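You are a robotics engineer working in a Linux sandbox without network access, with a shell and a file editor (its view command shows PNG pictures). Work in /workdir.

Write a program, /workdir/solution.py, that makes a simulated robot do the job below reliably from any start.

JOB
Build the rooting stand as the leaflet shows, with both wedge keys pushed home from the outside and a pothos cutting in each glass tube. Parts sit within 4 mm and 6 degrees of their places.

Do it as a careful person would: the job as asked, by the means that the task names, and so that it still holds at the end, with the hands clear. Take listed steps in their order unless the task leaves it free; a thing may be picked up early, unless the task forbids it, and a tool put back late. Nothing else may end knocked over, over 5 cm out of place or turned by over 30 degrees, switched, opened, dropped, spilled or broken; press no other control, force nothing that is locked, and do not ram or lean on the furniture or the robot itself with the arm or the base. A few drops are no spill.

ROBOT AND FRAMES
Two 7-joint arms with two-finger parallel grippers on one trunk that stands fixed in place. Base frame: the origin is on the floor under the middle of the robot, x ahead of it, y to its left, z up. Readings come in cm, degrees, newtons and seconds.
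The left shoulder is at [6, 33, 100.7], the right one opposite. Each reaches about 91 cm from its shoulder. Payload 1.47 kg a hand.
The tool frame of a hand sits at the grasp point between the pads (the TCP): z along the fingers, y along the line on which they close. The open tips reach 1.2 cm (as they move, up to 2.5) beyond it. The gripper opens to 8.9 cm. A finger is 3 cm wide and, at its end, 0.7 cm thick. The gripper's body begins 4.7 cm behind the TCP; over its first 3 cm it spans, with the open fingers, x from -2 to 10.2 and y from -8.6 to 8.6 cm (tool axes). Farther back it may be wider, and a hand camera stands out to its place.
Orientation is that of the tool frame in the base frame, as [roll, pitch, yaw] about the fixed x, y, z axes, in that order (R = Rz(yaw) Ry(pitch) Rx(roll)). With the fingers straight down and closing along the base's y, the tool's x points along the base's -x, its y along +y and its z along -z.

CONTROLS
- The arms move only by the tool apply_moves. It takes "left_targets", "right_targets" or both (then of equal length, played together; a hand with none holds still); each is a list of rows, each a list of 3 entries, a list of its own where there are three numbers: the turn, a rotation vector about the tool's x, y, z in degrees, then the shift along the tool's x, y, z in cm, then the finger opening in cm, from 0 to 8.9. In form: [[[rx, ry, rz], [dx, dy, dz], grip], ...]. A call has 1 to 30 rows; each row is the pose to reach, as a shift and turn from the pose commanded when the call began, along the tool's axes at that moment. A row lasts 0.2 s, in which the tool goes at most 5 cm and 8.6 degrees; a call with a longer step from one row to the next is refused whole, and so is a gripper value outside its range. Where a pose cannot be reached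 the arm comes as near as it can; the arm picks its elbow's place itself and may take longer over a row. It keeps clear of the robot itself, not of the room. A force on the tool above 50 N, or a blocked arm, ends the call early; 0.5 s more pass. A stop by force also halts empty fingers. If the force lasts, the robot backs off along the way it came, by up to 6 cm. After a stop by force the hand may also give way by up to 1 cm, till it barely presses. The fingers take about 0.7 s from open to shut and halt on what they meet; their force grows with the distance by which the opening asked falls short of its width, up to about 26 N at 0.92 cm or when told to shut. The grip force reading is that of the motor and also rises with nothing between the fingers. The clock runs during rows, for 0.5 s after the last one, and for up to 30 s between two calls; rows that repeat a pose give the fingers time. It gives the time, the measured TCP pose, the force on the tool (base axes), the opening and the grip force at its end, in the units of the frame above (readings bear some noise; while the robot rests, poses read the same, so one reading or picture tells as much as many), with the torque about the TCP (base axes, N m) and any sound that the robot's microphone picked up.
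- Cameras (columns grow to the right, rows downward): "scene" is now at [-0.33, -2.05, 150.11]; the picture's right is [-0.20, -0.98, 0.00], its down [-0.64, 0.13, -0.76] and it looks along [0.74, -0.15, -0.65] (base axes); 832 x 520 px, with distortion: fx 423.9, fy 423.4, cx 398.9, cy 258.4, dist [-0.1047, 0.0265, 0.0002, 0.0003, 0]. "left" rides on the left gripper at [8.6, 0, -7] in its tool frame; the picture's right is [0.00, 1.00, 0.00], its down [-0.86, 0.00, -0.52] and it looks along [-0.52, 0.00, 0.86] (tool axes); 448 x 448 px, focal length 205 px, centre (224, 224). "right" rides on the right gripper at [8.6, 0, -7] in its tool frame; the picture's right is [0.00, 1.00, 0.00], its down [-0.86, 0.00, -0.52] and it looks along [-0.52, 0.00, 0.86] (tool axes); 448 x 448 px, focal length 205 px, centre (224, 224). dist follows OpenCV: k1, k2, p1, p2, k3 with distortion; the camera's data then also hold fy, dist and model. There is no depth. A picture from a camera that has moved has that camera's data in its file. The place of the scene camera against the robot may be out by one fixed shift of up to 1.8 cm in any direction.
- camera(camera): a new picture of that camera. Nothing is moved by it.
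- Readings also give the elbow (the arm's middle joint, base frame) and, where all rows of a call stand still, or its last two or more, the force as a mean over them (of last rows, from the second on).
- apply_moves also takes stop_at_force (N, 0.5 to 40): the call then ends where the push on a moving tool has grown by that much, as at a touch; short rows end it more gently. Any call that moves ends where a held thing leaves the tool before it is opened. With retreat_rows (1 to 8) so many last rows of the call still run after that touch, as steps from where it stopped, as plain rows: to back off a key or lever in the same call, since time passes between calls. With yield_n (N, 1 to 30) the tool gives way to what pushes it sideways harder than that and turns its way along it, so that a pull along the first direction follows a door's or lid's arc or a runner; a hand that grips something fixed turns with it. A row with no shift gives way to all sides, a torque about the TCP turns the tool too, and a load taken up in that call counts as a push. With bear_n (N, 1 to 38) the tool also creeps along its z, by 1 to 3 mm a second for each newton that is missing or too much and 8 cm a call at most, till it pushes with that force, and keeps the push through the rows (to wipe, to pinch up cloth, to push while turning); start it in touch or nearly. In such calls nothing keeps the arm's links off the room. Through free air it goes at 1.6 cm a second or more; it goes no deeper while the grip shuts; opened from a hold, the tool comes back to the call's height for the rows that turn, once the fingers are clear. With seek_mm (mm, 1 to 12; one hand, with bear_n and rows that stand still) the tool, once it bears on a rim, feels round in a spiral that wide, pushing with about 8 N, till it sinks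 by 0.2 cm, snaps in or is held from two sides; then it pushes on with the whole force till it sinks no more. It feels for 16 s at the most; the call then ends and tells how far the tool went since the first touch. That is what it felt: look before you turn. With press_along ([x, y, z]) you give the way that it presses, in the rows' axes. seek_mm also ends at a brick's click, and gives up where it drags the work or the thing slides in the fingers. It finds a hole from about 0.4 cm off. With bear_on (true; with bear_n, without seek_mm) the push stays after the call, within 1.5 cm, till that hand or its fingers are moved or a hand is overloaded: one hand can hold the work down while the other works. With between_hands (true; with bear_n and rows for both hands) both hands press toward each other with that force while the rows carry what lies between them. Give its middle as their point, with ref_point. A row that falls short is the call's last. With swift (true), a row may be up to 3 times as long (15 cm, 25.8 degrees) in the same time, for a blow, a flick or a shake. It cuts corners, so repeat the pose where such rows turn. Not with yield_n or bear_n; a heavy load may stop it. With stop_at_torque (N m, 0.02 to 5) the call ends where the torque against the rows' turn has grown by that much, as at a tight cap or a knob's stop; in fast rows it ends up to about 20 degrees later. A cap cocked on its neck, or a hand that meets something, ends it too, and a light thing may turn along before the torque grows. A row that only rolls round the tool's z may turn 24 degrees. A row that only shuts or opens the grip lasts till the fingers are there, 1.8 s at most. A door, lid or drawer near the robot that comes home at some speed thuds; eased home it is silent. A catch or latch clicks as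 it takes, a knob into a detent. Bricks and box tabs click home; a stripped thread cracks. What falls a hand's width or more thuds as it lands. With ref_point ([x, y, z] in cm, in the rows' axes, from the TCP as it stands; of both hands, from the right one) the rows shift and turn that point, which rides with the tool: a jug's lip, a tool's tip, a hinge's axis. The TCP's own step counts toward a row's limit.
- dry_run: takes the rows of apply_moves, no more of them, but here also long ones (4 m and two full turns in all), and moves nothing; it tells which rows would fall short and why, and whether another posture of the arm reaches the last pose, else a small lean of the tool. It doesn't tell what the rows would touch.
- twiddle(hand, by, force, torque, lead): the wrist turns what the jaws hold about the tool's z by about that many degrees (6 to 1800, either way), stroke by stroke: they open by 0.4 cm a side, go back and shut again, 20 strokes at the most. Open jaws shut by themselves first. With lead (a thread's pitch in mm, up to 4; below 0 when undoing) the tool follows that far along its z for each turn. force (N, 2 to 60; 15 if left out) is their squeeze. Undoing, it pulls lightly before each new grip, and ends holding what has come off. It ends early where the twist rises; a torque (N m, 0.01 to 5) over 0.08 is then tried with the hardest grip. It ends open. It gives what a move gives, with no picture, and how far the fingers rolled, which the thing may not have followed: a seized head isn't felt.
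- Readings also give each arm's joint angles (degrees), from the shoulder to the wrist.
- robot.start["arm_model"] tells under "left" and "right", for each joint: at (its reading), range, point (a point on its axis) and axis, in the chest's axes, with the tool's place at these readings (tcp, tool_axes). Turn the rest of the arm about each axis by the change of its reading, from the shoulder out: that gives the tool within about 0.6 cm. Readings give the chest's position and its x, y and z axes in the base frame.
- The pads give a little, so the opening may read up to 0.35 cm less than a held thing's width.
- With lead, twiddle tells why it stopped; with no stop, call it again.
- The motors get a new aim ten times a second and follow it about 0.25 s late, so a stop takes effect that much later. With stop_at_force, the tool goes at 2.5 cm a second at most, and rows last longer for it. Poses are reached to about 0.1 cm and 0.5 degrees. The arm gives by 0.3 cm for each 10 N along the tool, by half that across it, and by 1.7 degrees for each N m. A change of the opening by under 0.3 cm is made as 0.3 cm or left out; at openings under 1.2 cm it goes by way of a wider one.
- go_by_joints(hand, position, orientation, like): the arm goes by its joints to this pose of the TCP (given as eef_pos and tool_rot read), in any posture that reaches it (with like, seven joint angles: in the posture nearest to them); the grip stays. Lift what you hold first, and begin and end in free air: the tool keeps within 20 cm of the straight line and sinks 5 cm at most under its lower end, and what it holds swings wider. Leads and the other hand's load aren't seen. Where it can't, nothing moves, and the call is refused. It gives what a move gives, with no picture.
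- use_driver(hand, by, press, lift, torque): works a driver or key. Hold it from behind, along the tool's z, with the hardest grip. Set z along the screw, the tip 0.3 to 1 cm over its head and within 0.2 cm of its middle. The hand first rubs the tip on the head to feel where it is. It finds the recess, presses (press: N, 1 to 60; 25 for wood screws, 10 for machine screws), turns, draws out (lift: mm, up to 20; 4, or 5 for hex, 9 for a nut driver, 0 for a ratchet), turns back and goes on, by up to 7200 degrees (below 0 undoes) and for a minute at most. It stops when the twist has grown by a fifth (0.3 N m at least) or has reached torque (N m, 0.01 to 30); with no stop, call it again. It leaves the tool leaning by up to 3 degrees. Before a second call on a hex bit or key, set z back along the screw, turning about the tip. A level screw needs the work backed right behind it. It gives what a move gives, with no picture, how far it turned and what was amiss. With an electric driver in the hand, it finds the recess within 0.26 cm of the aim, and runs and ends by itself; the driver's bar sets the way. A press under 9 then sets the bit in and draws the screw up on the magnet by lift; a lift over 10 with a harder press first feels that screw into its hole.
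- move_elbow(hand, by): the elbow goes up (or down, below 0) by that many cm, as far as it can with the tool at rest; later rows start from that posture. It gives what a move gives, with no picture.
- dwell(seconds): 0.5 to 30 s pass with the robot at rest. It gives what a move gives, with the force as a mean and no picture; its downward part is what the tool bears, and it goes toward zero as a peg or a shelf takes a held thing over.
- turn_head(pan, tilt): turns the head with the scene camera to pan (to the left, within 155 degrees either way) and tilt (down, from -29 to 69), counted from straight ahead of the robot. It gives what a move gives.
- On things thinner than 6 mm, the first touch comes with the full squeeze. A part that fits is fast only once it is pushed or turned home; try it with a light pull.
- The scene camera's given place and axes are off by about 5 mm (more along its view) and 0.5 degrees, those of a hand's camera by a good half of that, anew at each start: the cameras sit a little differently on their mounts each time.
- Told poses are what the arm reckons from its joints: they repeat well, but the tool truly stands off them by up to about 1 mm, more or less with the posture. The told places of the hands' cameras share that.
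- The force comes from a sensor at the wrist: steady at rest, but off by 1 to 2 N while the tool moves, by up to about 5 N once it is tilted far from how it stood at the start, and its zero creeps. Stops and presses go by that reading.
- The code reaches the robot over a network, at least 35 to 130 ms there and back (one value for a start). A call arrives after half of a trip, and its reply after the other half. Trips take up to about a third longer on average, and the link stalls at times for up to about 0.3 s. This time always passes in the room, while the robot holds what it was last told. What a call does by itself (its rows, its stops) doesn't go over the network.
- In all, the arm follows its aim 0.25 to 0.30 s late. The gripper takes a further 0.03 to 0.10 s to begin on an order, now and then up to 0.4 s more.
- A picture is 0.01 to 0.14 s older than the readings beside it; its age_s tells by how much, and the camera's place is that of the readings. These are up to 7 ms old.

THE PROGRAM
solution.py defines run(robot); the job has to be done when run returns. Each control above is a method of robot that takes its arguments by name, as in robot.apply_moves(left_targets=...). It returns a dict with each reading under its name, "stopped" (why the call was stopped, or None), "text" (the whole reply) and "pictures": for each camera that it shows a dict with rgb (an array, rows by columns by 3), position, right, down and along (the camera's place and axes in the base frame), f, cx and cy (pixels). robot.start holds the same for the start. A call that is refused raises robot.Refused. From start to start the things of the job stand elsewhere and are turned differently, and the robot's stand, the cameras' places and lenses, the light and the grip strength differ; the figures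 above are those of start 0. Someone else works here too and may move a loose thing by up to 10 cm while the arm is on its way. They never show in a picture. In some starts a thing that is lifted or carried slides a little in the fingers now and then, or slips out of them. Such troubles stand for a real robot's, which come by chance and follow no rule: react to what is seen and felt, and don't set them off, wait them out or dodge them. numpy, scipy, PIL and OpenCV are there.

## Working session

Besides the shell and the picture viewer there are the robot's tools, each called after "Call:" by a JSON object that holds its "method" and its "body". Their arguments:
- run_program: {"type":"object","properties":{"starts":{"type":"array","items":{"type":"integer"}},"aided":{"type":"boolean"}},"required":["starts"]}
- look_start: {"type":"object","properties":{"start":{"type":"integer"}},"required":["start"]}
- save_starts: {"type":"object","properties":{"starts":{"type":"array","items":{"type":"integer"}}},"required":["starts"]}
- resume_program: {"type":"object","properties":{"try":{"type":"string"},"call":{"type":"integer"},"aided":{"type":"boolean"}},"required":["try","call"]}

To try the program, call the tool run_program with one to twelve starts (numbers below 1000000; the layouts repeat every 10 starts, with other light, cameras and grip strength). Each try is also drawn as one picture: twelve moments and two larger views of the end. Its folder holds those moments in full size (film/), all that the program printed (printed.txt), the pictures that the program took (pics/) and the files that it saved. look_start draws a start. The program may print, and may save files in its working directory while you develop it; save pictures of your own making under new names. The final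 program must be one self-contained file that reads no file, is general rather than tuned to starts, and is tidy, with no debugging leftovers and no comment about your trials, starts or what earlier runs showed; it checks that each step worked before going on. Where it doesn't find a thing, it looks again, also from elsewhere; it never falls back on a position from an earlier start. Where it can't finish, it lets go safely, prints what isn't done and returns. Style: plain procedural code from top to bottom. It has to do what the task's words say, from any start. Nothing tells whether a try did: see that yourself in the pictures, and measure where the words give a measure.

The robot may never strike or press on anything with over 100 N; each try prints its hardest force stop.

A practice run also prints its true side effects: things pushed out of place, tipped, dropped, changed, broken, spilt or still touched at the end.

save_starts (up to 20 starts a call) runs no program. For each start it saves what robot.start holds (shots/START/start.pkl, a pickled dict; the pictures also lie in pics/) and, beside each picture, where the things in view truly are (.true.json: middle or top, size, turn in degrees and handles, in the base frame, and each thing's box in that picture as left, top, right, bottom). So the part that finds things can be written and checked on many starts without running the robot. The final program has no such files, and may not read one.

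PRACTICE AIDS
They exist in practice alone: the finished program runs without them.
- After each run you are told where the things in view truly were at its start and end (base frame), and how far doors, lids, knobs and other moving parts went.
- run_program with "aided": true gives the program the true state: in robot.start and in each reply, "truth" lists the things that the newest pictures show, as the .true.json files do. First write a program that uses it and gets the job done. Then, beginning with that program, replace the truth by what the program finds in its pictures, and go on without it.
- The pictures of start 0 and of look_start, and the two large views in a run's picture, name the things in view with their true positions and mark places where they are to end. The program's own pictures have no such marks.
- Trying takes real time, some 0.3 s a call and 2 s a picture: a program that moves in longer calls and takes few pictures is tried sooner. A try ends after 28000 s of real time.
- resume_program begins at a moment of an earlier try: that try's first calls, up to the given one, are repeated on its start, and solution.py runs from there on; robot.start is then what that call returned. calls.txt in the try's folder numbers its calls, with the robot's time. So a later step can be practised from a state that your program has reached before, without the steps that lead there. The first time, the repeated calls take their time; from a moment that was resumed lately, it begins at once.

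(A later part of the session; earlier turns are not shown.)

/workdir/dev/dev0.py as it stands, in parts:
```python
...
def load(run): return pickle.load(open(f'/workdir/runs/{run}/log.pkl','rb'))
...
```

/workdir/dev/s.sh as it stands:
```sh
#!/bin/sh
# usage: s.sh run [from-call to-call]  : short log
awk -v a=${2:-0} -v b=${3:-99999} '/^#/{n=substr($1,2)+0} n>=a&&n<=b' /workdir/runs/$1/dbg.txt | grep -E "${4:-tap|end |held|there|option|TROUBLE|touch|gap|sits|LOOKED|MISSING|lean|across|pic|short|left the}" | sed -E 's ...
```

Call:
{"method": "run_program", "body": {"starts": [90,92,93], "aided": true}}

```text
start 90: the program ran to its end; ended at 269 s after 179 calls; force stops 0; side effects: root upright0 is still touched; picture: runs/020_start90/film.png
truly, at the start (base frame, cm): stand base middle [70.0, 6.4, 75.2], turned -91.0 degrees; stepped upright middle [71.5, 32.1, 81.7], turned -85.0 degrees; wedge key middle [60.5, 22.4, 75.2], turned -118.0 degrees; stepped upright middle [72.0, 26.5, 81.7], turned -85.0 degrees; wedge key middle [56.8, 34.0, 75.2], turned 88.0 degrees; wide rail middle [56.8, 4.7, 74.7], turned -92.0 degrees; long rail middle [79.6, 1.4, 74.7], turned -92.0 degrees; glass tube middle [53.9, -14.6, 81.3], turned -95.0 degrees; pothos cutting middle [61.7, -31.2, 82.4], turned -22.0 degrees; glass tube middle [59.3, -15.1, 81.3], turned -95.0 degrees; pothos cutting middle [67.1, -31.3, 82.4], turned 18.0 degrees; glass tube middle [64.7, -15.6, 81.3], turned -95.0 degrees; pothos cutting middle [72.5, -31.5, 82.4], turned -7.0 degrees; glass tube middle [70.1, -16.1, 81.3], turned -95.0 degrees; pothos cutting middle [77.9, -31.7, 82.4], turned 8.0 degrees; brown box right front ear middle [54.9, -61.3, 74.1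], turned to -0.0 degrees (shut 90.0, open 0.0)
truly, at the end (base frame, cm): stand base middle [70.0, 6.4, 75.2], turned -91.0 degrees; stepped upright middle [72.6, 18.5, 98.0], turned -70.0 degrees; wedge key middle [60.5, 22.4, 75.2], turned -118.0 degrees; stepped upright middle [69.8, -4.8, 82.3], turned -91.0 degrees; wedge key middle [56.8, 34.0, 75.2], turned 88.0 degrees; wide rail middle [56.8, 4.7, 74.7], turned -92.0 degrees; long rail middle [50.8, 15.8, 74.7], turned -90.0 degrees; glass tube middle [53.9, -14.6, 81.3], turned -95.0 degrees; pothos cutting middle [61.7, -31.2, 82.4], turned -22.0 degrees; glass tube middle [59.3, -15.1, 81.3], turned -95.0 degrees; pothos cutting middle [67.1, -31.3, 82.4], turned 18.0 degrees; glass tube middle [64.7, -15.6, 81.3], turned -95.0 degrees; pothos cutting middle [72.5, -31.5, 82.4], turned -7.0 degrees; glass tube middle [70.1, -16.1, 81.3], turned -95.0 degrees; pothos cutting middle [77.9, -31.7, 82.4], turned 8.0 degrees; slotted block middle [71.8, 29.3, 74.9], turned -85.0 degrees
truly, parts that move: brown box right front ear turns from 90 (shut) to 0 (open) degrees: -0 at the start, -0 to -0 on the way, -0 at the end
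Try 1: the upright 2 slipped out of the fingers
Try 2: the upright 2 could not be set down
Try 3: the upright 2 could not be set down
Try 4: the upright 2 could not be carried to its place
Try 5: the upright 2 could not be carried to its place
Try 6: the upright 2 could not be carried to its place
Stopped: the upright 2 is not in its place. Not done: upright 2, wide rail, long rail, key 2, key 1, tube 1, tube 2, tube 3, tube 4, cutting 1, cutting 2, cutting 3, cutting 4.
While standing clear: the upright 2 could not be carried to its place
While standing clear: the upright 2 could not be carried to its place

start 92: the program ran to its end; ended at 506 s after 305 calls; force stops 0; side effects: none; picture: runs/020_start92/film.png
truly, at the start (base frame, cm): stand base middle [70.3, 4.9, 75.2], turned -99.0 degrees; stepped upright middle [71.3, 33.9, 81.7], turned -91.0 degrees; wedge key middle [56.8, 27.0, 75.2], turned -78.0 degrees; stepped upright middle [71.2, 28.3, 81.7], turned -91.0 degrees; wedge key middle [64.6, 35.8, 75.2], turned 91.0 degrees; wide rail middle [55.0, 8.4, 74.7], turned -90.0 degrees; long rail middle [81.0, 4.0, 74.7], turned -90.0 degrees; glass tube middle [55.8, -18.5, 81.3], turned -77.0 degrees; pothos cutting middle [58.7, -26.3, 82.4], turned -27.0 degrees; glass tube middle [61.1, -17.3, 81.3], turned -77.0 degrees; pothos cutting middle [64.0, -27.0, 82.4], turned 13.0 degrees; glass tube middle [66.3, -16.0, 81.3], turned -77.0 degrees; pothos cutting middle [69.4, -27.7, 82.4], turned -12.0 degrees; glass tube middle [71.6, -14.7, 81.3], turned -77.0 degrees; pothos cutting middle [74.7, -28.4, 82.4], turned 3.0 degrees; brown box right front ear middle [54.9, -61.3, 74.1], turned to -0.0 degrees (shut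 90.0, open 0.0)
truly, at the end (base frame, cm): stand base middle [70.3, 4.9, 75.2], turned -99.0 degrees; stepped upright middle [71.3, 33.9, 81.7], turned -91.0 degrees; wedge key middle [56.8, 27.0, 75.2], turned -78.0 degrees; stepped upright middle [69.0, -5.3, 81.9], turned -94.0 degrees; wedge key middle [64.6, 35.8, 75.2], turned 91.0 degrees; wide rail middle [55.0, 8.4, 74.7], turned -90.0 degrees; long rail middle [61.6, 17.0, 74.7], turned -90.0 degrees; glass tube middle [55.8, -18.5, 81.3], turned -77.0 degrees; pothos cutting middle [58.7, -26.3, 82.4], turned -27.0 degrees; glass tube middle [61.1, -17.3, 81.3], turned -77.0 degrees; pothos cutting middle [64.0, -27.0, 82.4], turned 13.0 degrees; glass tube middle [66.3, -16.0, 81.3], turned -77.0 degrees; pothos cutting middle [69.4, -27.7, 82.4], turned -12.0 degrees; glass tube middle [71.6, -14.7, 81.3], turned -77.0 degrees; pothos cutting middle [74.7, -28.4, 82.4], turned 3.0 degrees; cutting holder middle [66.7, -27.3, 77.7], turned -97.0 degrees
truly, parts that move: brown box right front ear turns from 90 (shut) to 0 (open) degrees: -0 at the start, -0 to -0 on the way, -0 at the end
Try 1: the upright 1 slipped out of the fingers
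Try 2: the upright 1 was not found
Try 3: the upright 1 was not found
Try 4: the upright 1 was not found
Try 5: the upright 1 was not found
Try 6: the upright 1 was not found
Stopped: the upright 1 is not in its place. Not done: upright 1, upright 2, wide rail, long rail, key 2, key 1, tube 1, tube 2, tube 3, tube 4, cutting 1, cutting 2, cutting 3, cutting 4.

start 93: the program ran to its end; ended at 782 s after 473 calls; force stops 0; side effects: none; picture: runs/020_start93/film.png
truly, at the start (base frame, cm): stand base middle [69.8, 4.5, 75.2], turned -93.0 degrees; stepped upright middle [70.3, 34.7, 81.7], turned -70.0 degrees; wedge key middle [59.3, 23.7, 75.2], turned -83.0 degrees; stepped upright middle [72.2, 29.4, 81.7], turned -70.0 degrees; wedge key middle [62.2, 36.2, 75.2], turned 118.0 degrees; wide rail middle [55.2, 6.1, 74.7], turned -100.0 degrees; long rail middle [81.3, 5.7, 74.7], turned -88.0 degrees; glass tube middle [52.6, -16.8, 81.3], turned -89.0 degrees; pothos cutting middle [60.2, -30.1, 82.4], turned -24.0 degrees; glass tube middle [58.0, -16.7, 81.3], turned -89.0 degrees; pothos cutting middle [65.6, -30.4, 82.4], turned 16.0 degrees; glass tube middle [63.4, -16.6, 81.3], turned -89.0 degrees; pothos cutting middle [71.0, -30.8, 82.4], turned -9.0 degrees; glass tube middle [68.8, -16.5, 81.3], turned -89.0 degrees; pothos cutting middle [76.4, -31.2, 82.4], turned 6.0 degrees; brown box right front ear middle [54.9, -61.3, 74.1], turned to -0.0 degrees (shut 90.0, open 0.0)
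truly, at the end (base frame, cm): stand base middle [69.8, 4.5, 75.2], turned -93.0 degrees; stepped upright middle [70.5, 15.7, 82.3], turned -93.0 degrees; wedge key middle [69.2, -6.9, 88.1], turned -94.0 degrees; stepped upright middle [69.2, -6.7, 82.3], turned -94.0 degrees; wedge key middle [70.5, 15.9, 88.1], turned 87.0 degrees; wide rail middle [69.9, 4.5, 80.5], turned -93.0 degrees; long rail middle [69.8, 4.5, 86.2], turned -93.0 degrees; glass tube middle [70.3, 11.7, 81.5], turned -94.0 degrees; pothos cutting middle [65.8, -20.4, 76.8], turned 22.0 degrees; glass tube middle [70.0, 6.9, 81.5], turned -93.0 degrees; pothos cutting middle [65.6, -30.4, 82.4], turned 16.0 degrees; glass tube middle [69.7, 2.1, 81.5], turned -94.0 degrees; pothos cutting middle [71.0, -30.8, 82.4], turned -9.0 degrees; glass tube middle [69.5, -2.7, 81.5], turned -93.0 degrees; pothos cutting middle [76.4, -31.2, 82.4], turned 6.0 degrees; cutting holder middle [68.3, -30.6, 77.7], turned -94.0 degrees
truly, parts that move: brown box right front ear turns from 90 (shut) to 0 (open) degrees: -0 at the start, -0 to -0 on the way, -0 at the end
Try 1: the upright 2 slipped out of the fingers
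Try 1: the key 2 slipped out of the fingers
Try 1: the tube 3 slipped out of the fingers
Try 1: the cutting 1 slipped out of the fingers
Try 2: the cutting 1 cannot be reached
Try 3: the cutting 1 cannot be reached
Try 4: the cutting 1 cannot be reached
Try 5: the cutting 1 cannot be reached
Try 6: the cutting 1 cannot be reached
Stopped: the cutting 1 is not in its place. Not done: cutting 1, cutting 2, cutting 3, cutting 4.
```

```bash
cd /workdir && R='tap|end |held|there|option|TROUBLE|touch|gap|sits|LOOKED|MISSING|across|pic|short|left the|FORCED'; for r in 90 92; do n=$(grep -B3 -m1 FORCED runs/020_start$r/dbg.txt | grep -o '^#[0-9]*' | tail -1 | tr -d '#'); dev/s.sh 020_start$r $n $((n+75)) "$R" 260 | head -40; echo; done
```

```text
#76 r024 held upright 2 [0.71 0.66 0.55 0.52 0.43 0.46 0.42 0.39] 157 [0.01 0.00 -0.04] [0.05 0.03 -0.01]
 across left [-0.00 0.01 -0.00]
FORCED DROP upright 2 4 10
#78 120.1 move l [69.76 17.62 90.55] e [0.20 1.84 0.17] [-0.1 -0.1 0.5] F [0.5 0.1 0.3] [0.01 0.06 0.01] w 0.0 [11 32 2 86 -4 52 14] elb 122 the held thing left the tool 
TROUBLE the upright 2 slipped out of the fingers
#84 l025 #88 l026 #92 l027 LOOKED FOR upright 2 False [(0.67, None, [73.4, 24.4, 77.2]), (0.67, None, [73.4, 24.4, 77.2]), (0.67, None, [73.4, 24.4, 77.2]), (0.66, None, [73.4, 24.4, 77.2])] [73.38 24.44 77.23]
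 option upright 2 left az -50 tilt 19 worth -0.97 cost 0.60
 option upright 2 left az -50 tilt 19 worth -0.97 cost 0.60
#97 l028 there? upright 2 0.71 0.83 110 1 [-0.11 -0.03 -0.03] 1.87
#99 l029 there? upright 2 0.58 0.66 81 13 [ 0.02 -0. 0.04] -1.38
#102 l030 #103 r031 held upright 2 [0.62 0.54 0.51 0.53 0.14 0.19 0.22 0.16] 219 [-0.09 0.01 0.04] [-0.02 -0.03 0.00]
 across left [0.00 -0.01 0.00]
#105 l032 #106 r033 held upright 2 [0.79 0.70 0.69 0.52 0.43 0.24 0.07 0.09] 199 [0.05 -0.02 -0.01] [-0.02 -0.06 0.01]
#110 l034 #111 r035 held upright 2 [0.72 0.67 0.66 0.47 0.42 0.26 0.11 0.09] 193 [0.00 -0.00 0.00] [-0.01 -0.05 0.01]
#115 l036 #116 r037 held upright 2 [0.73 0.67 0.65 0.40 0.37 0.18 0.14 0.04] 193 [-0.00 -0.00 0.00] [-0.02 -0.05 0.01]
TROUBLE the upright 2 could not be set down
#120 l038 #121 r039 held upright 2 [0.56 0.49 0.46 0.25 0.16 0.17 0.25 0.17] 216 [-0.07 0.01 0.02] [-0.03 -0.05 0.00]
#129 l040 #133 l041 #137 l042 #141 r043 #143 r044 #146 r045 option upright 2 left az -50 tilt 20 worth -0.79 cost 0.60
 option upright 2 left az -50 tilt 20 worth -0.79 cost 0.60

#56 r017 held upright 1 [0.78 0.71 0.67 0.54 0.38 0.42 0.40 0.40] 139 [0.01 0.02 0.02] [0.03 -0.00 0.00]
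 across left [-0.00 0.00 -0.00]
FORCED DROP upright 1 17 20
#58 93.8 move l [67.00 -5.88 89.93] e [0.12 0.29 0.15] [0.7 -0.1 0.2] F [0.6 2.4 3.1] [0.46 0.00 0.01] w 1.6 [57 37 -27 96 -15 15 44] elb 121 the held thing left the tool 
TROUBLE the upright 1 slipped out of the fingers
#64 r018 #66 r019 #68 r020 #73 l021 #76 l022 #79 l023 #83 r024 #85 r025 #87 r026 #90 l027 #93 l028 #96 l029 LOOKED FOR upright 1 True [(0.3, None, [69.2, 2.2, 74.6]), (0.28, None, [68.9, 2.4, 77.2]), (0.28, None, [68.7, 2.0, 77.5]), (0.28, None, [68.0, 4.1, 74
TROUBLE the upright 1 was not found
#100 l030 #103 l031 #106 l032 MISSING upright 1 0.23 133
#110 r033 #112 r034 #114 r035 #118 l036 #121 l037 #124 l038 #128 r039 #130 r040 
```

```bash
cd /workdir && grep -A75 FORCED runs/020_start93/dbg.txt | grep -E 'FORCED|LOOKED|option|held|tap|end |sits|there|TROUBLE' | cut -c1-250 | uniq | head -90
```

```text
FORCED DROP upright 2 2 12
#92  140.5 move l [70.07 15.94 90.65] e [-0.18 9.43 0.15] [-0.1 -0.2 11.7] F [0.0 -0.2 0.3] [0.02 -0.01 0.01] w 0.0 [6 30 2 89 -5 52 18] elb 123 the held thing left the tool 
TROUBLE the upright 2 slipped out of the fingers
   LOOKED FOR upright 2 False [(0.61, None, [68.3, 31.9, 76.2]), (0.43, None, [68.2, 31.9, 76.3]), (0.4, None, [67.9, 31.8, 77.4]), (0.4, None, [68.5, 32.3, 74.6])] [68.32 31.91 76.19]
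   option upright 2 left az -68 tilt -17 worth 0.88 cost 0.10
   there? upright 2 0.68 0.71 167 1 [ 0.  -0.2  0.1] -54.02
   there? upright 2 0.61 0.27 123 13 [-0.06  0.03  0.07] 4.17
   held upright 2 [0.60 0.55 0.37 0.19 0.16 0.10 0.12 0.11] 253 [-0.01 0.01 -0.01] [-0.00 -0.13 -0.02]
   there? base 0.54 0.58 41 13 [ 0.01 -0.01 -0.01] 0.52
   held upright 2 [0.70 0.62 0.57 0.39 0.37 0.20 0.23 0.18] 173 [-0.03 -0.00 0.02] [0.01 -0.11 -0.05]
      tap upright 2 1.5 (0, 0) [0.05 0.02 1.18] [0.26 -0.04 -0.06]
      tap upright 2 1.5 (-1, 0) [0.02 -0.05 1.26] [-0.36 -0.27 0.09]
      tap upright 2 1.5 (1, 0) [0.05 0.03 1.17] [0.26 0.03 0.05]
      tap upright 2 1.5 (0, 1) [0.04 0.02 1.26] [-0.45 -0.10 0.22]
      tap upright 2 1.5 (0, -1) [-0.05 -0.05 1.34] [0.07 0.21 -0.32]
      tap upright 2 1.5 (-1, 1) [-0.25 0.04 1.46] [0.07 0.44 0.12]
      tap upright 2 1.5 (1, -1) [0.08 -0.06 0.94] [0.06 -0.03 0.14]
      end upright 2 [0.03 0.04 -0.02] [0.06 0.01 0.14]
   there? base 0.70 0.74 118 1 [ 0.01 -0.15 -0.08] -0.42
   sits upright 2 [0.74 0.43 0.35 0.27] [0.03 0.04 0.00]
   option wide rail left az -3 tilt 45 worth 1.15 cost 0.00
   there? wide rail 0.77 0.81 294 1 [-0.   -0.03  0.05] 0.07
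FORCED DROP key 2 9 12
#192  291.1 move l [55.85 2.31 80.54] e [-0.00 -0.02 0.01] [-0.0 0.0 0.2] F [-0.1 0.2 0.3] [-0.05 -0.01 0.02] w 0.0 [29 33 3 99 -2 48 120] elb 122 the held thing left the tool 
TROUBLE the key 2 slipped out of the fingers
   LOOKED FOR key 2 False [(0.7, None, [56.4, 5.9, 74.0]), (0.69, None, [56.4, 5.9, 74.0]), (0.66, None, [56.3, 6.0, 74.0]), (0.46, None, [56.3, 5.5, 74.0])] [56.43 5.94 74.01]
   option key 2 right az 95 tilt 0 worth 0.24 cost 0.00
   there? key 2 0.72 0.81 64 1 [-0.06 -0.04 -0.02] 1.09
   there? key 2 0.63 0.31 62 13 [ 0.03 -0.05 -0.02] 1.28
   held key 2 [0.75 0.69 0.49 0.25 0.20 0.24 0.18 0.16] 60 [0.04 0.01 -0.14] [0.01 0.01 -0.03]
   there? base 0.69 0.74 50 1 [-0.03 -0.1  -0.03] -0.04
   held key 2 [0.67 0.65 0.60 0.14 0.10 0.13 0.14 0.13] 25 [-0.01 0.03 0.05] [-0.01 0.01 0.00]
   there? base 0.70 0.74 65 1 [-0.03  0.02  0.02] 0.29
      end key 2 0 [1.16 -0.05 -0.06] [0.00 0.40 -0.20]
   there? base 0.75 0.76 58 1 [ 0.16 -0.16  0.04] -0.38
   there? base 0.75 0.76 57 1 [-0.05 -0.01  0.01] 0.07
   option key 1 left az -63 tilt 0 worth 0.24 cost 0.00
   there? key 1 0.84 0.87 64 1 [-0.02 -0.06 -0.01] 0.25
FORCED DROP tube 3 1 24
#324  512.5 move r [68.90 2.11 102.41] e [-8.15 -11.29 -10.00] [0.1 0.1 2.6] F [0.3 0.5 0.0] [-0.03 0.02 -0.05] w 1.79 [17 12 8 122 -94 20 110] elb 128 the held thing left the tool 
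TROUBLE the tube 3 slipped out of the fingers
   LOOKED FOR tube 3 False [(0.56, 'tube holder', [63.4, -16.5, 74.7]), (0.3, None, [50.0, 10.2, 75.3]), (0.3, None, [50.0, 9.8, 75.3]), (0.3, None, [50.0, 9.8, 75.3])] [63.43 -16.54 74.68]
   option tube 3 right az 1 tilt 50 worth 0.89 cost 0.00
   there? tube 3 0.70 0.53 81 1 [ 0.02 -0.01  0.06] 0.01
   there? tube 3 0.74 0.84 72 1 [ 0.   -0.01  0.09] -0.03
   held tube 3 [0.70 0.62 0.57 0.44 0.41 0.38 0.27 0.24] 65 [0.01 -0.01 0.01] [-0.14 -0.05 -0.00]
   there? base 0.72 0.77 64 1 [-0.01 -0.04  0.08] -0.10
   held tube 3 [0.73 0.64 0.63 0.47 0.34 0.27 0.25 0.31] 66 [-0.01 0.00 0.01] [-0.09 -0.09 0.00]
      tap tube 3 11.569999999999999 (0, 0) [0.03 -0.04 11.01] [-0.11 -0.13 0.12]
      tap tube 3 5.87 (0, 0) [0.08 -0.00 5.31] [-0.18 -0.12 0.05]
      end tube 3 [0.01 0.01 0.84] [-0.11 -0.13 0.02]
   there? base 0.70 0.72 37 1 [0.03 0.02 0.07] 0.01
   sits tube 3 [0.59 0.40 0.27 0.25] [-0.04 -0.02 -0.00]
   option tube 4 right az 1 tilt 50 worth 0.46 cost 0.00
   there? tube 4 0.74 0.63 79 1 [-0.04 -0.01  0.04] -0.03
   there? tube 4 0.79 0.83 72 1 [0.06 0.02 0.05] 0.11
   held tube 4 [0.75 0.70 0.55 0.48 0.50 0.45 0.44 0.37] 66 [0.02 0.01 0.01] [0.01 0.00 0.00]
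FORCED DROP cutting 1 4 30
#415  659.7 move r [69.17 11.70 98.03] e [-10.43 -27.81 -6.22] [0.3 -0.0 -0.4] F [0.4 0.1 -0.2] [-0.01 0.03 0.00] w 2.5 [36 17 2 135 62 -38 -30] elb 127 the held thing left the tool 
TROUBLE the cutting 1 slipped out of the fingers
   LOOKED FOR cutting 1 False [(0.66, None, [65.7, -19.9, 76.8]), (0.65, None, [65.7, -19.9, 76.8]), (0.64, None, [65.7, -19.9, 76.8]), (0.61, None, [65.7, -19.9, 76.9])] [65.68 -19.86 76.78]
TROUBLE the cutting 1 cannot be reached
```

```bash
cd /workdir && awk '/^#/{n=substr($1,2)+0} n>=102&&n<=112' runs/020_start90/dbg.txt | cut -c1-200; grep -E "^#(1[5-7][0-9]) .*(short|no way|refus)" runs/020_start90/dbg.txt | cut -c1-250 | head -3; grep "pic right" runs/020_start93/dbg.txt | tail -8 | tr '\n' ' '; cat dev/see.py; python3 - <<'E'
import pickle
L=pickle.load(open('/workdir/runs/020_start92/log.pkl','rb'))
for k in (16,17,20,22): print([t for t in L[k]['truth'] if 'upright' in t['name']])
L=pickle.load(open('/workdir/runs/020_start93/log.pkl','rb'))
print([t for t in L[-1]['truth'] if 'cutting' in t['name']])
E
```

```text
#102  153.8 pic left 030
#103  153.8 pic right 031
   held upright 2 [0.62 0.54 0.51 0.53 0.14 0.19 0.22 0.16] 219 [-0.09 0.01 0.04] [-0.02 -0.03 0.00]
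   across left [0.00 -0.01 0.00]
#104  159.8 move l [61.75 33.34 80.07] e [0.01 0.04 -0.04] [-0.1 0.1 -0.2] F [0.1 0.2 -0.7] [0.00 0.04 0.03] w 3.6  elb 114  
#105  159.8 pic left 032
#106  159.8 pic right 033
   held upright 2 [0.79 0.70 0.69 0.52 0.43 0.24 0.07 0.09] 199 [0.05 -0.02 -0.01] [-0.02 -0.06 0.01]
#107  162.5 move l [61.77 33.35 76.82] e [0.01 0.01 0.06] [-0.1 0.1 -0.2] F [-0.3 0.0 0.1] [-0.01 0.01 0.02] w 3.6  elb 113  
#108  163.7 move l [61.77 33.35 76.12] e [0.00 0.01 0.76] [-0.1 0.1 -0.2] F [-0.1 0.1 0.1] [0.00 0.00 0.03] w 3.6 [59 60 -60 103 27 49 84] elb 113 stopped in row 3 (left hand): the force on the tool c
#109  165.1 move l [61.77 33.35 80.02] e [-0.02 0.00 0.01] [0.3 -0.1 0.2] F [0.2 0.1 -0.5] [0.01 0.05 0.04] w 3.6  elb 114  
#110  165.1 pic left 034
#111  165.1 pic right 035
   held upright 2 [0.72 0.67 0.66 0.47 0.42 0.26 0.11 0.09] 193 [0.00 -0.00 0.00] [-0.01 -0.05 0.01]
#112  167.8 move l [61.77 33.34 76.82] e [-0.01 0.03 0.05] [0.2 0.0 0.2] F [-0.2 -0.1 1.6] [-0.03 0.11 0.08] w 3.6  elb 113  
#175  262.8 move l [70.19 19.14 84.55] e [-1.20 1.70 9.46] [10.9 1.9 21.8] F [0.7 0.0 -0.4] [0.13 -0.06 -0.07] w 3.6 [-11 96 7 24 -74 -89 57] elb 92 fell short 
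#176  265.2 move l [77.89 19.00 80.17] e [-5.20 0.99 10.87] [-36.8 -34.5 -2.7] F [0.7 -0.4 -0.1] [0.14 0.01 -0.05] w 3.6 [-6 81 -18 28 -87 -76 83] elb 100 fell short 
#177  266.4 move l [70.19 19.14 84.55] e [2.02 0.73 8.56] [45.0 15.8 21.7] F [0.9 0.3 -0.4] [0.08 -0.01 -0.11] w 3.6 [-7 79 -14 30 -89 -78 82] elb 101 fell short 
#423  669.0 pic right 105 #426  672.2 pic right 106 #444  705.6 pic right 110 #446  707.8 pic right 111 #449  711.6 pic right 112 #466  754.0 pic right 116 #468  755.6 pic right 117 #471  758.6 pic right 118 # usage: see.py run scale cols pic[:x0,y0,x1,y1][r] ...   (r = raw, no overlay); state is that of the next picture where there is one
exec(open('/workdir/dev/dev0.py').read())
L=load(sys.argv[1]); sc=float(sys.argv[2]); ims=[]
for a in sys.argv[4:]:
    raw=a.endswith('r'); a=a.rstrip('r'); k,*c=a.split(':'); v=restore(L[int(k)])
    if raw: THINGS.clear()
    im=draw(v,scale=sc)
    x0,y0,x1,y1=[int(int(q)*sc) for q in (c[0].split(',') if c else (0,0,448,390))]
    im=im[y0:y1,x0:x1].copy(); cv2.putText(im,k,(4,16),0,.5,(0,255,255),1); ims.append(im)
H=max(i.shape[0] for i in ims);W=max(i.shape[1] for i in ims)
tile([np.pad(i,((0,H-i.shape[0]),(0,W-i.shape[1]),(0,0))) for i in ims],int(sys.argv[3]))
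[{'name': 'stepped upright', 'centre': [71.3, 33.9, 81.7], 'size': [1.2, 5.2, 14.9], 'yaw': -91.0, 'tilt': 0, 'foot_top_z': [74.3, 89.2]}, {'name': 'stepped upright', 'centre': [71.2, 28.3, 84.3], 'size': [1.2, 5.2, 14.9], 'yaw': -91.0, 'tilt': 0, 'foot_top_z': [76.8, 91.7]}]
[{'name': 'stepped upright', 'centre': [71.3, 33.9, 81.7], 'size': [1.2, 5.2, 14.9], 'yaw': -91.0, 'tilt': 0, 'foot_top_z': [74.3, 89.2]}, {'name': 'stepped upright', 'centre': [71.2, 28.3, 84.2], 'size': [1.2, 5.2, 14.9], 'yaw': -90.0, 'tilt': 0, 'foot_top_z': [76.8, 91.7]}]
[{'name': 'stepped upright', 'centre': [71.3, 33.9, 81.7], 'size': [1.2, 5.2, 14.9], 'yaw': -91.0, 'tilt': 0, 'foot_top_z': [74.3, 89.2]}, {'name': 'stepped upright', 'centre': [69.0, -5.3, 81.9], 'size': [1.2, 5.2, 14.9], 'yaw': -94.0, 'tilt': 27, 'foot_top_z': [75.0, 88.8]}]
[{'name': 'stepped upright', 'centre': [71.3, 33.9, 81.7], 'size': [1.2, 5.2, 14.9], 'yaw': -91.0, 'tilt': 0, 'foot_top_z': [74.3, 89.2]}, {'name': 'stepped upright', 'centre': [69.0, -5.3, 81.9], 'size': [1.2, 5.2, 14.9], 'yaw': -94.0, 'tilt': 27, 'foot_top_z': [75.0, 88.8]}]
[{'name': 'pothos cutting', 'centre': [65.8, -20.4, 76.8], 'size': [3.7, 3.2, 13.2], 'yaw': 22.0, 'tilt': 67, 'foot_top_z': [72.5, 81.0]}, {'name': 'pothos cutting', 'centre': [65.6, -30.4, 82.4], 'size': [3.7, 3.2, 13.2], 'yaw': 16.0, 'tilt': 0, 'foot_top_z': [75.8, 89.0]}, {'name': 'pothos cutting', 'centre': [71.0, -30.8, 82.4], 'size': [3.7, 3.2, 13.2], 'yaw': -9.0, 'tilt': 0, 'foot_top_z': [75.8, 89.0]}, {'name': 'pothos cutting', 'centre': [76.4, -31.2, 82.4], 'size': [3.7, 3.2, 13.2], 'yaw': 6.0, 'tilt': 0, 'foot_top_z': [75.8, 89.0]}]
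```

```bash
cd /workdir && python3 dev/see.py 020_start90 1.2 3 26 32 34 && cp view/m.png view/a.png && python3 dev/see.py 020_start92 1.2 3 20r 22r 26r && cp view/m.png view/b.png && python3 dev/see.py 020_start93 1.2 3 116 117 118 && python3 -c "
import cv2,numpy as np
cv2.imwrite('/workdir/view/m.png',np.vstack([cv2.imread(f'/workdir/view/{n}.png') for n in 'abm']))"; python3 - <<'E'
import pickle
L=pickle.load(open('/workdir/runs/020_start90/log.pkl','rb'))
for k in (27,32,34): print([t for t in L[k]['truth'] if 'upright' in t['name'] or 'key' in t['name']])
E
```

```text
[{'name': 'stepped upright', 'centre': [77.8, 18.6, 76.1], 'size': [1.2, 5.2, 14.9], 'yaw': -175.0, 'tilt': 100, 'foot_top_z': [73.5, 78.6]}, {'name': 'wedge key', 'centre': [60.5, 22.4, 75.2], 'size': [4.0, 1.2, 2.4], 'yaw': -118.0, 'tilt': 0, 'foot_top_z': [74.0, 76.4]}, {'name': 'stepped upright', 'centre': [69.8, -4.8, 82.3], 'size': [1.2, 5.2, 14.9], 'yaw': -91.0, 'tilt': 0, 'foot_top_z': [74.9, 89.8]}, {'name': 'wedge key', 'centre': [56.8, 34.0, 75.2], 'size': [4.0, 1.2, 2.4], 'yaw': 88.0, 'tilt': 0, 'foot_top_z': [74.0, 76.4]}]
[{'name': 'stepped upright', 'centre': [61.8, 34.0, 78.4], 'size': [1.2, 5.2, 14.9], 'yaw': -160.0, 'tilt': 91, 'foot_top_z': [77.6, 79.2]}, {'name': 'wedge key', 'centre': [60.5, 22.4, 75.2], 'size': [4.0, 1.2, 2.4], 'yaw': -118.0, 'tilt': 0, 'foot_top_z': [74.0, 76.4]}, {'name': 'stepped upright', 'centre': [69.8, -4.8, 82.3], 'size': [1.2, 5.2, 14.9], 'yaw': -91.0, 'tilt': 0, 'foot_top_z': [74.9, 89.8]}, {'name': 'wedge key', 'centre': [56.8, 34.0, 75.2], 'size': [4.0, 1.2, 2.4], 'yaw': 88.0, 'tilt': 0, 'foot_top_z': [74.0, 76.4]}]
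[{'name': 'stepped upright', 'centre': [61.8, 34.0, 78.4], 'size': [1.2, 5.2, 14.9], 'yaw': -169.0, 'tilt': 90, 'foot_top_z': [77.7, 79.1]}, {'name': 'wedge key', 'centre': [60.5, 22.4, 75.2], 'size': [4.0, 1.2, 2.4], 'yaw': -118.0, 'tilt': 0, 'foot_top_z': [74.0, 76.4]}, {'name': 'stepped upright', 'centre': [69.8, -4.8, 82.3], 'size': [1.2, 5.2, 14.9], 'yaw': -91.0, 'tilt': 0, 'foot_top_z': [74.9, 89.8]}, {'name': 'wedge key', 'centre': [56.8, 34.0, 75.2], 'size': [4.0, 1.2, 2.4], 'yaw': 88.0, 'tilt': 0, 'foot_top_z': [74.0, 76.4]}]
```

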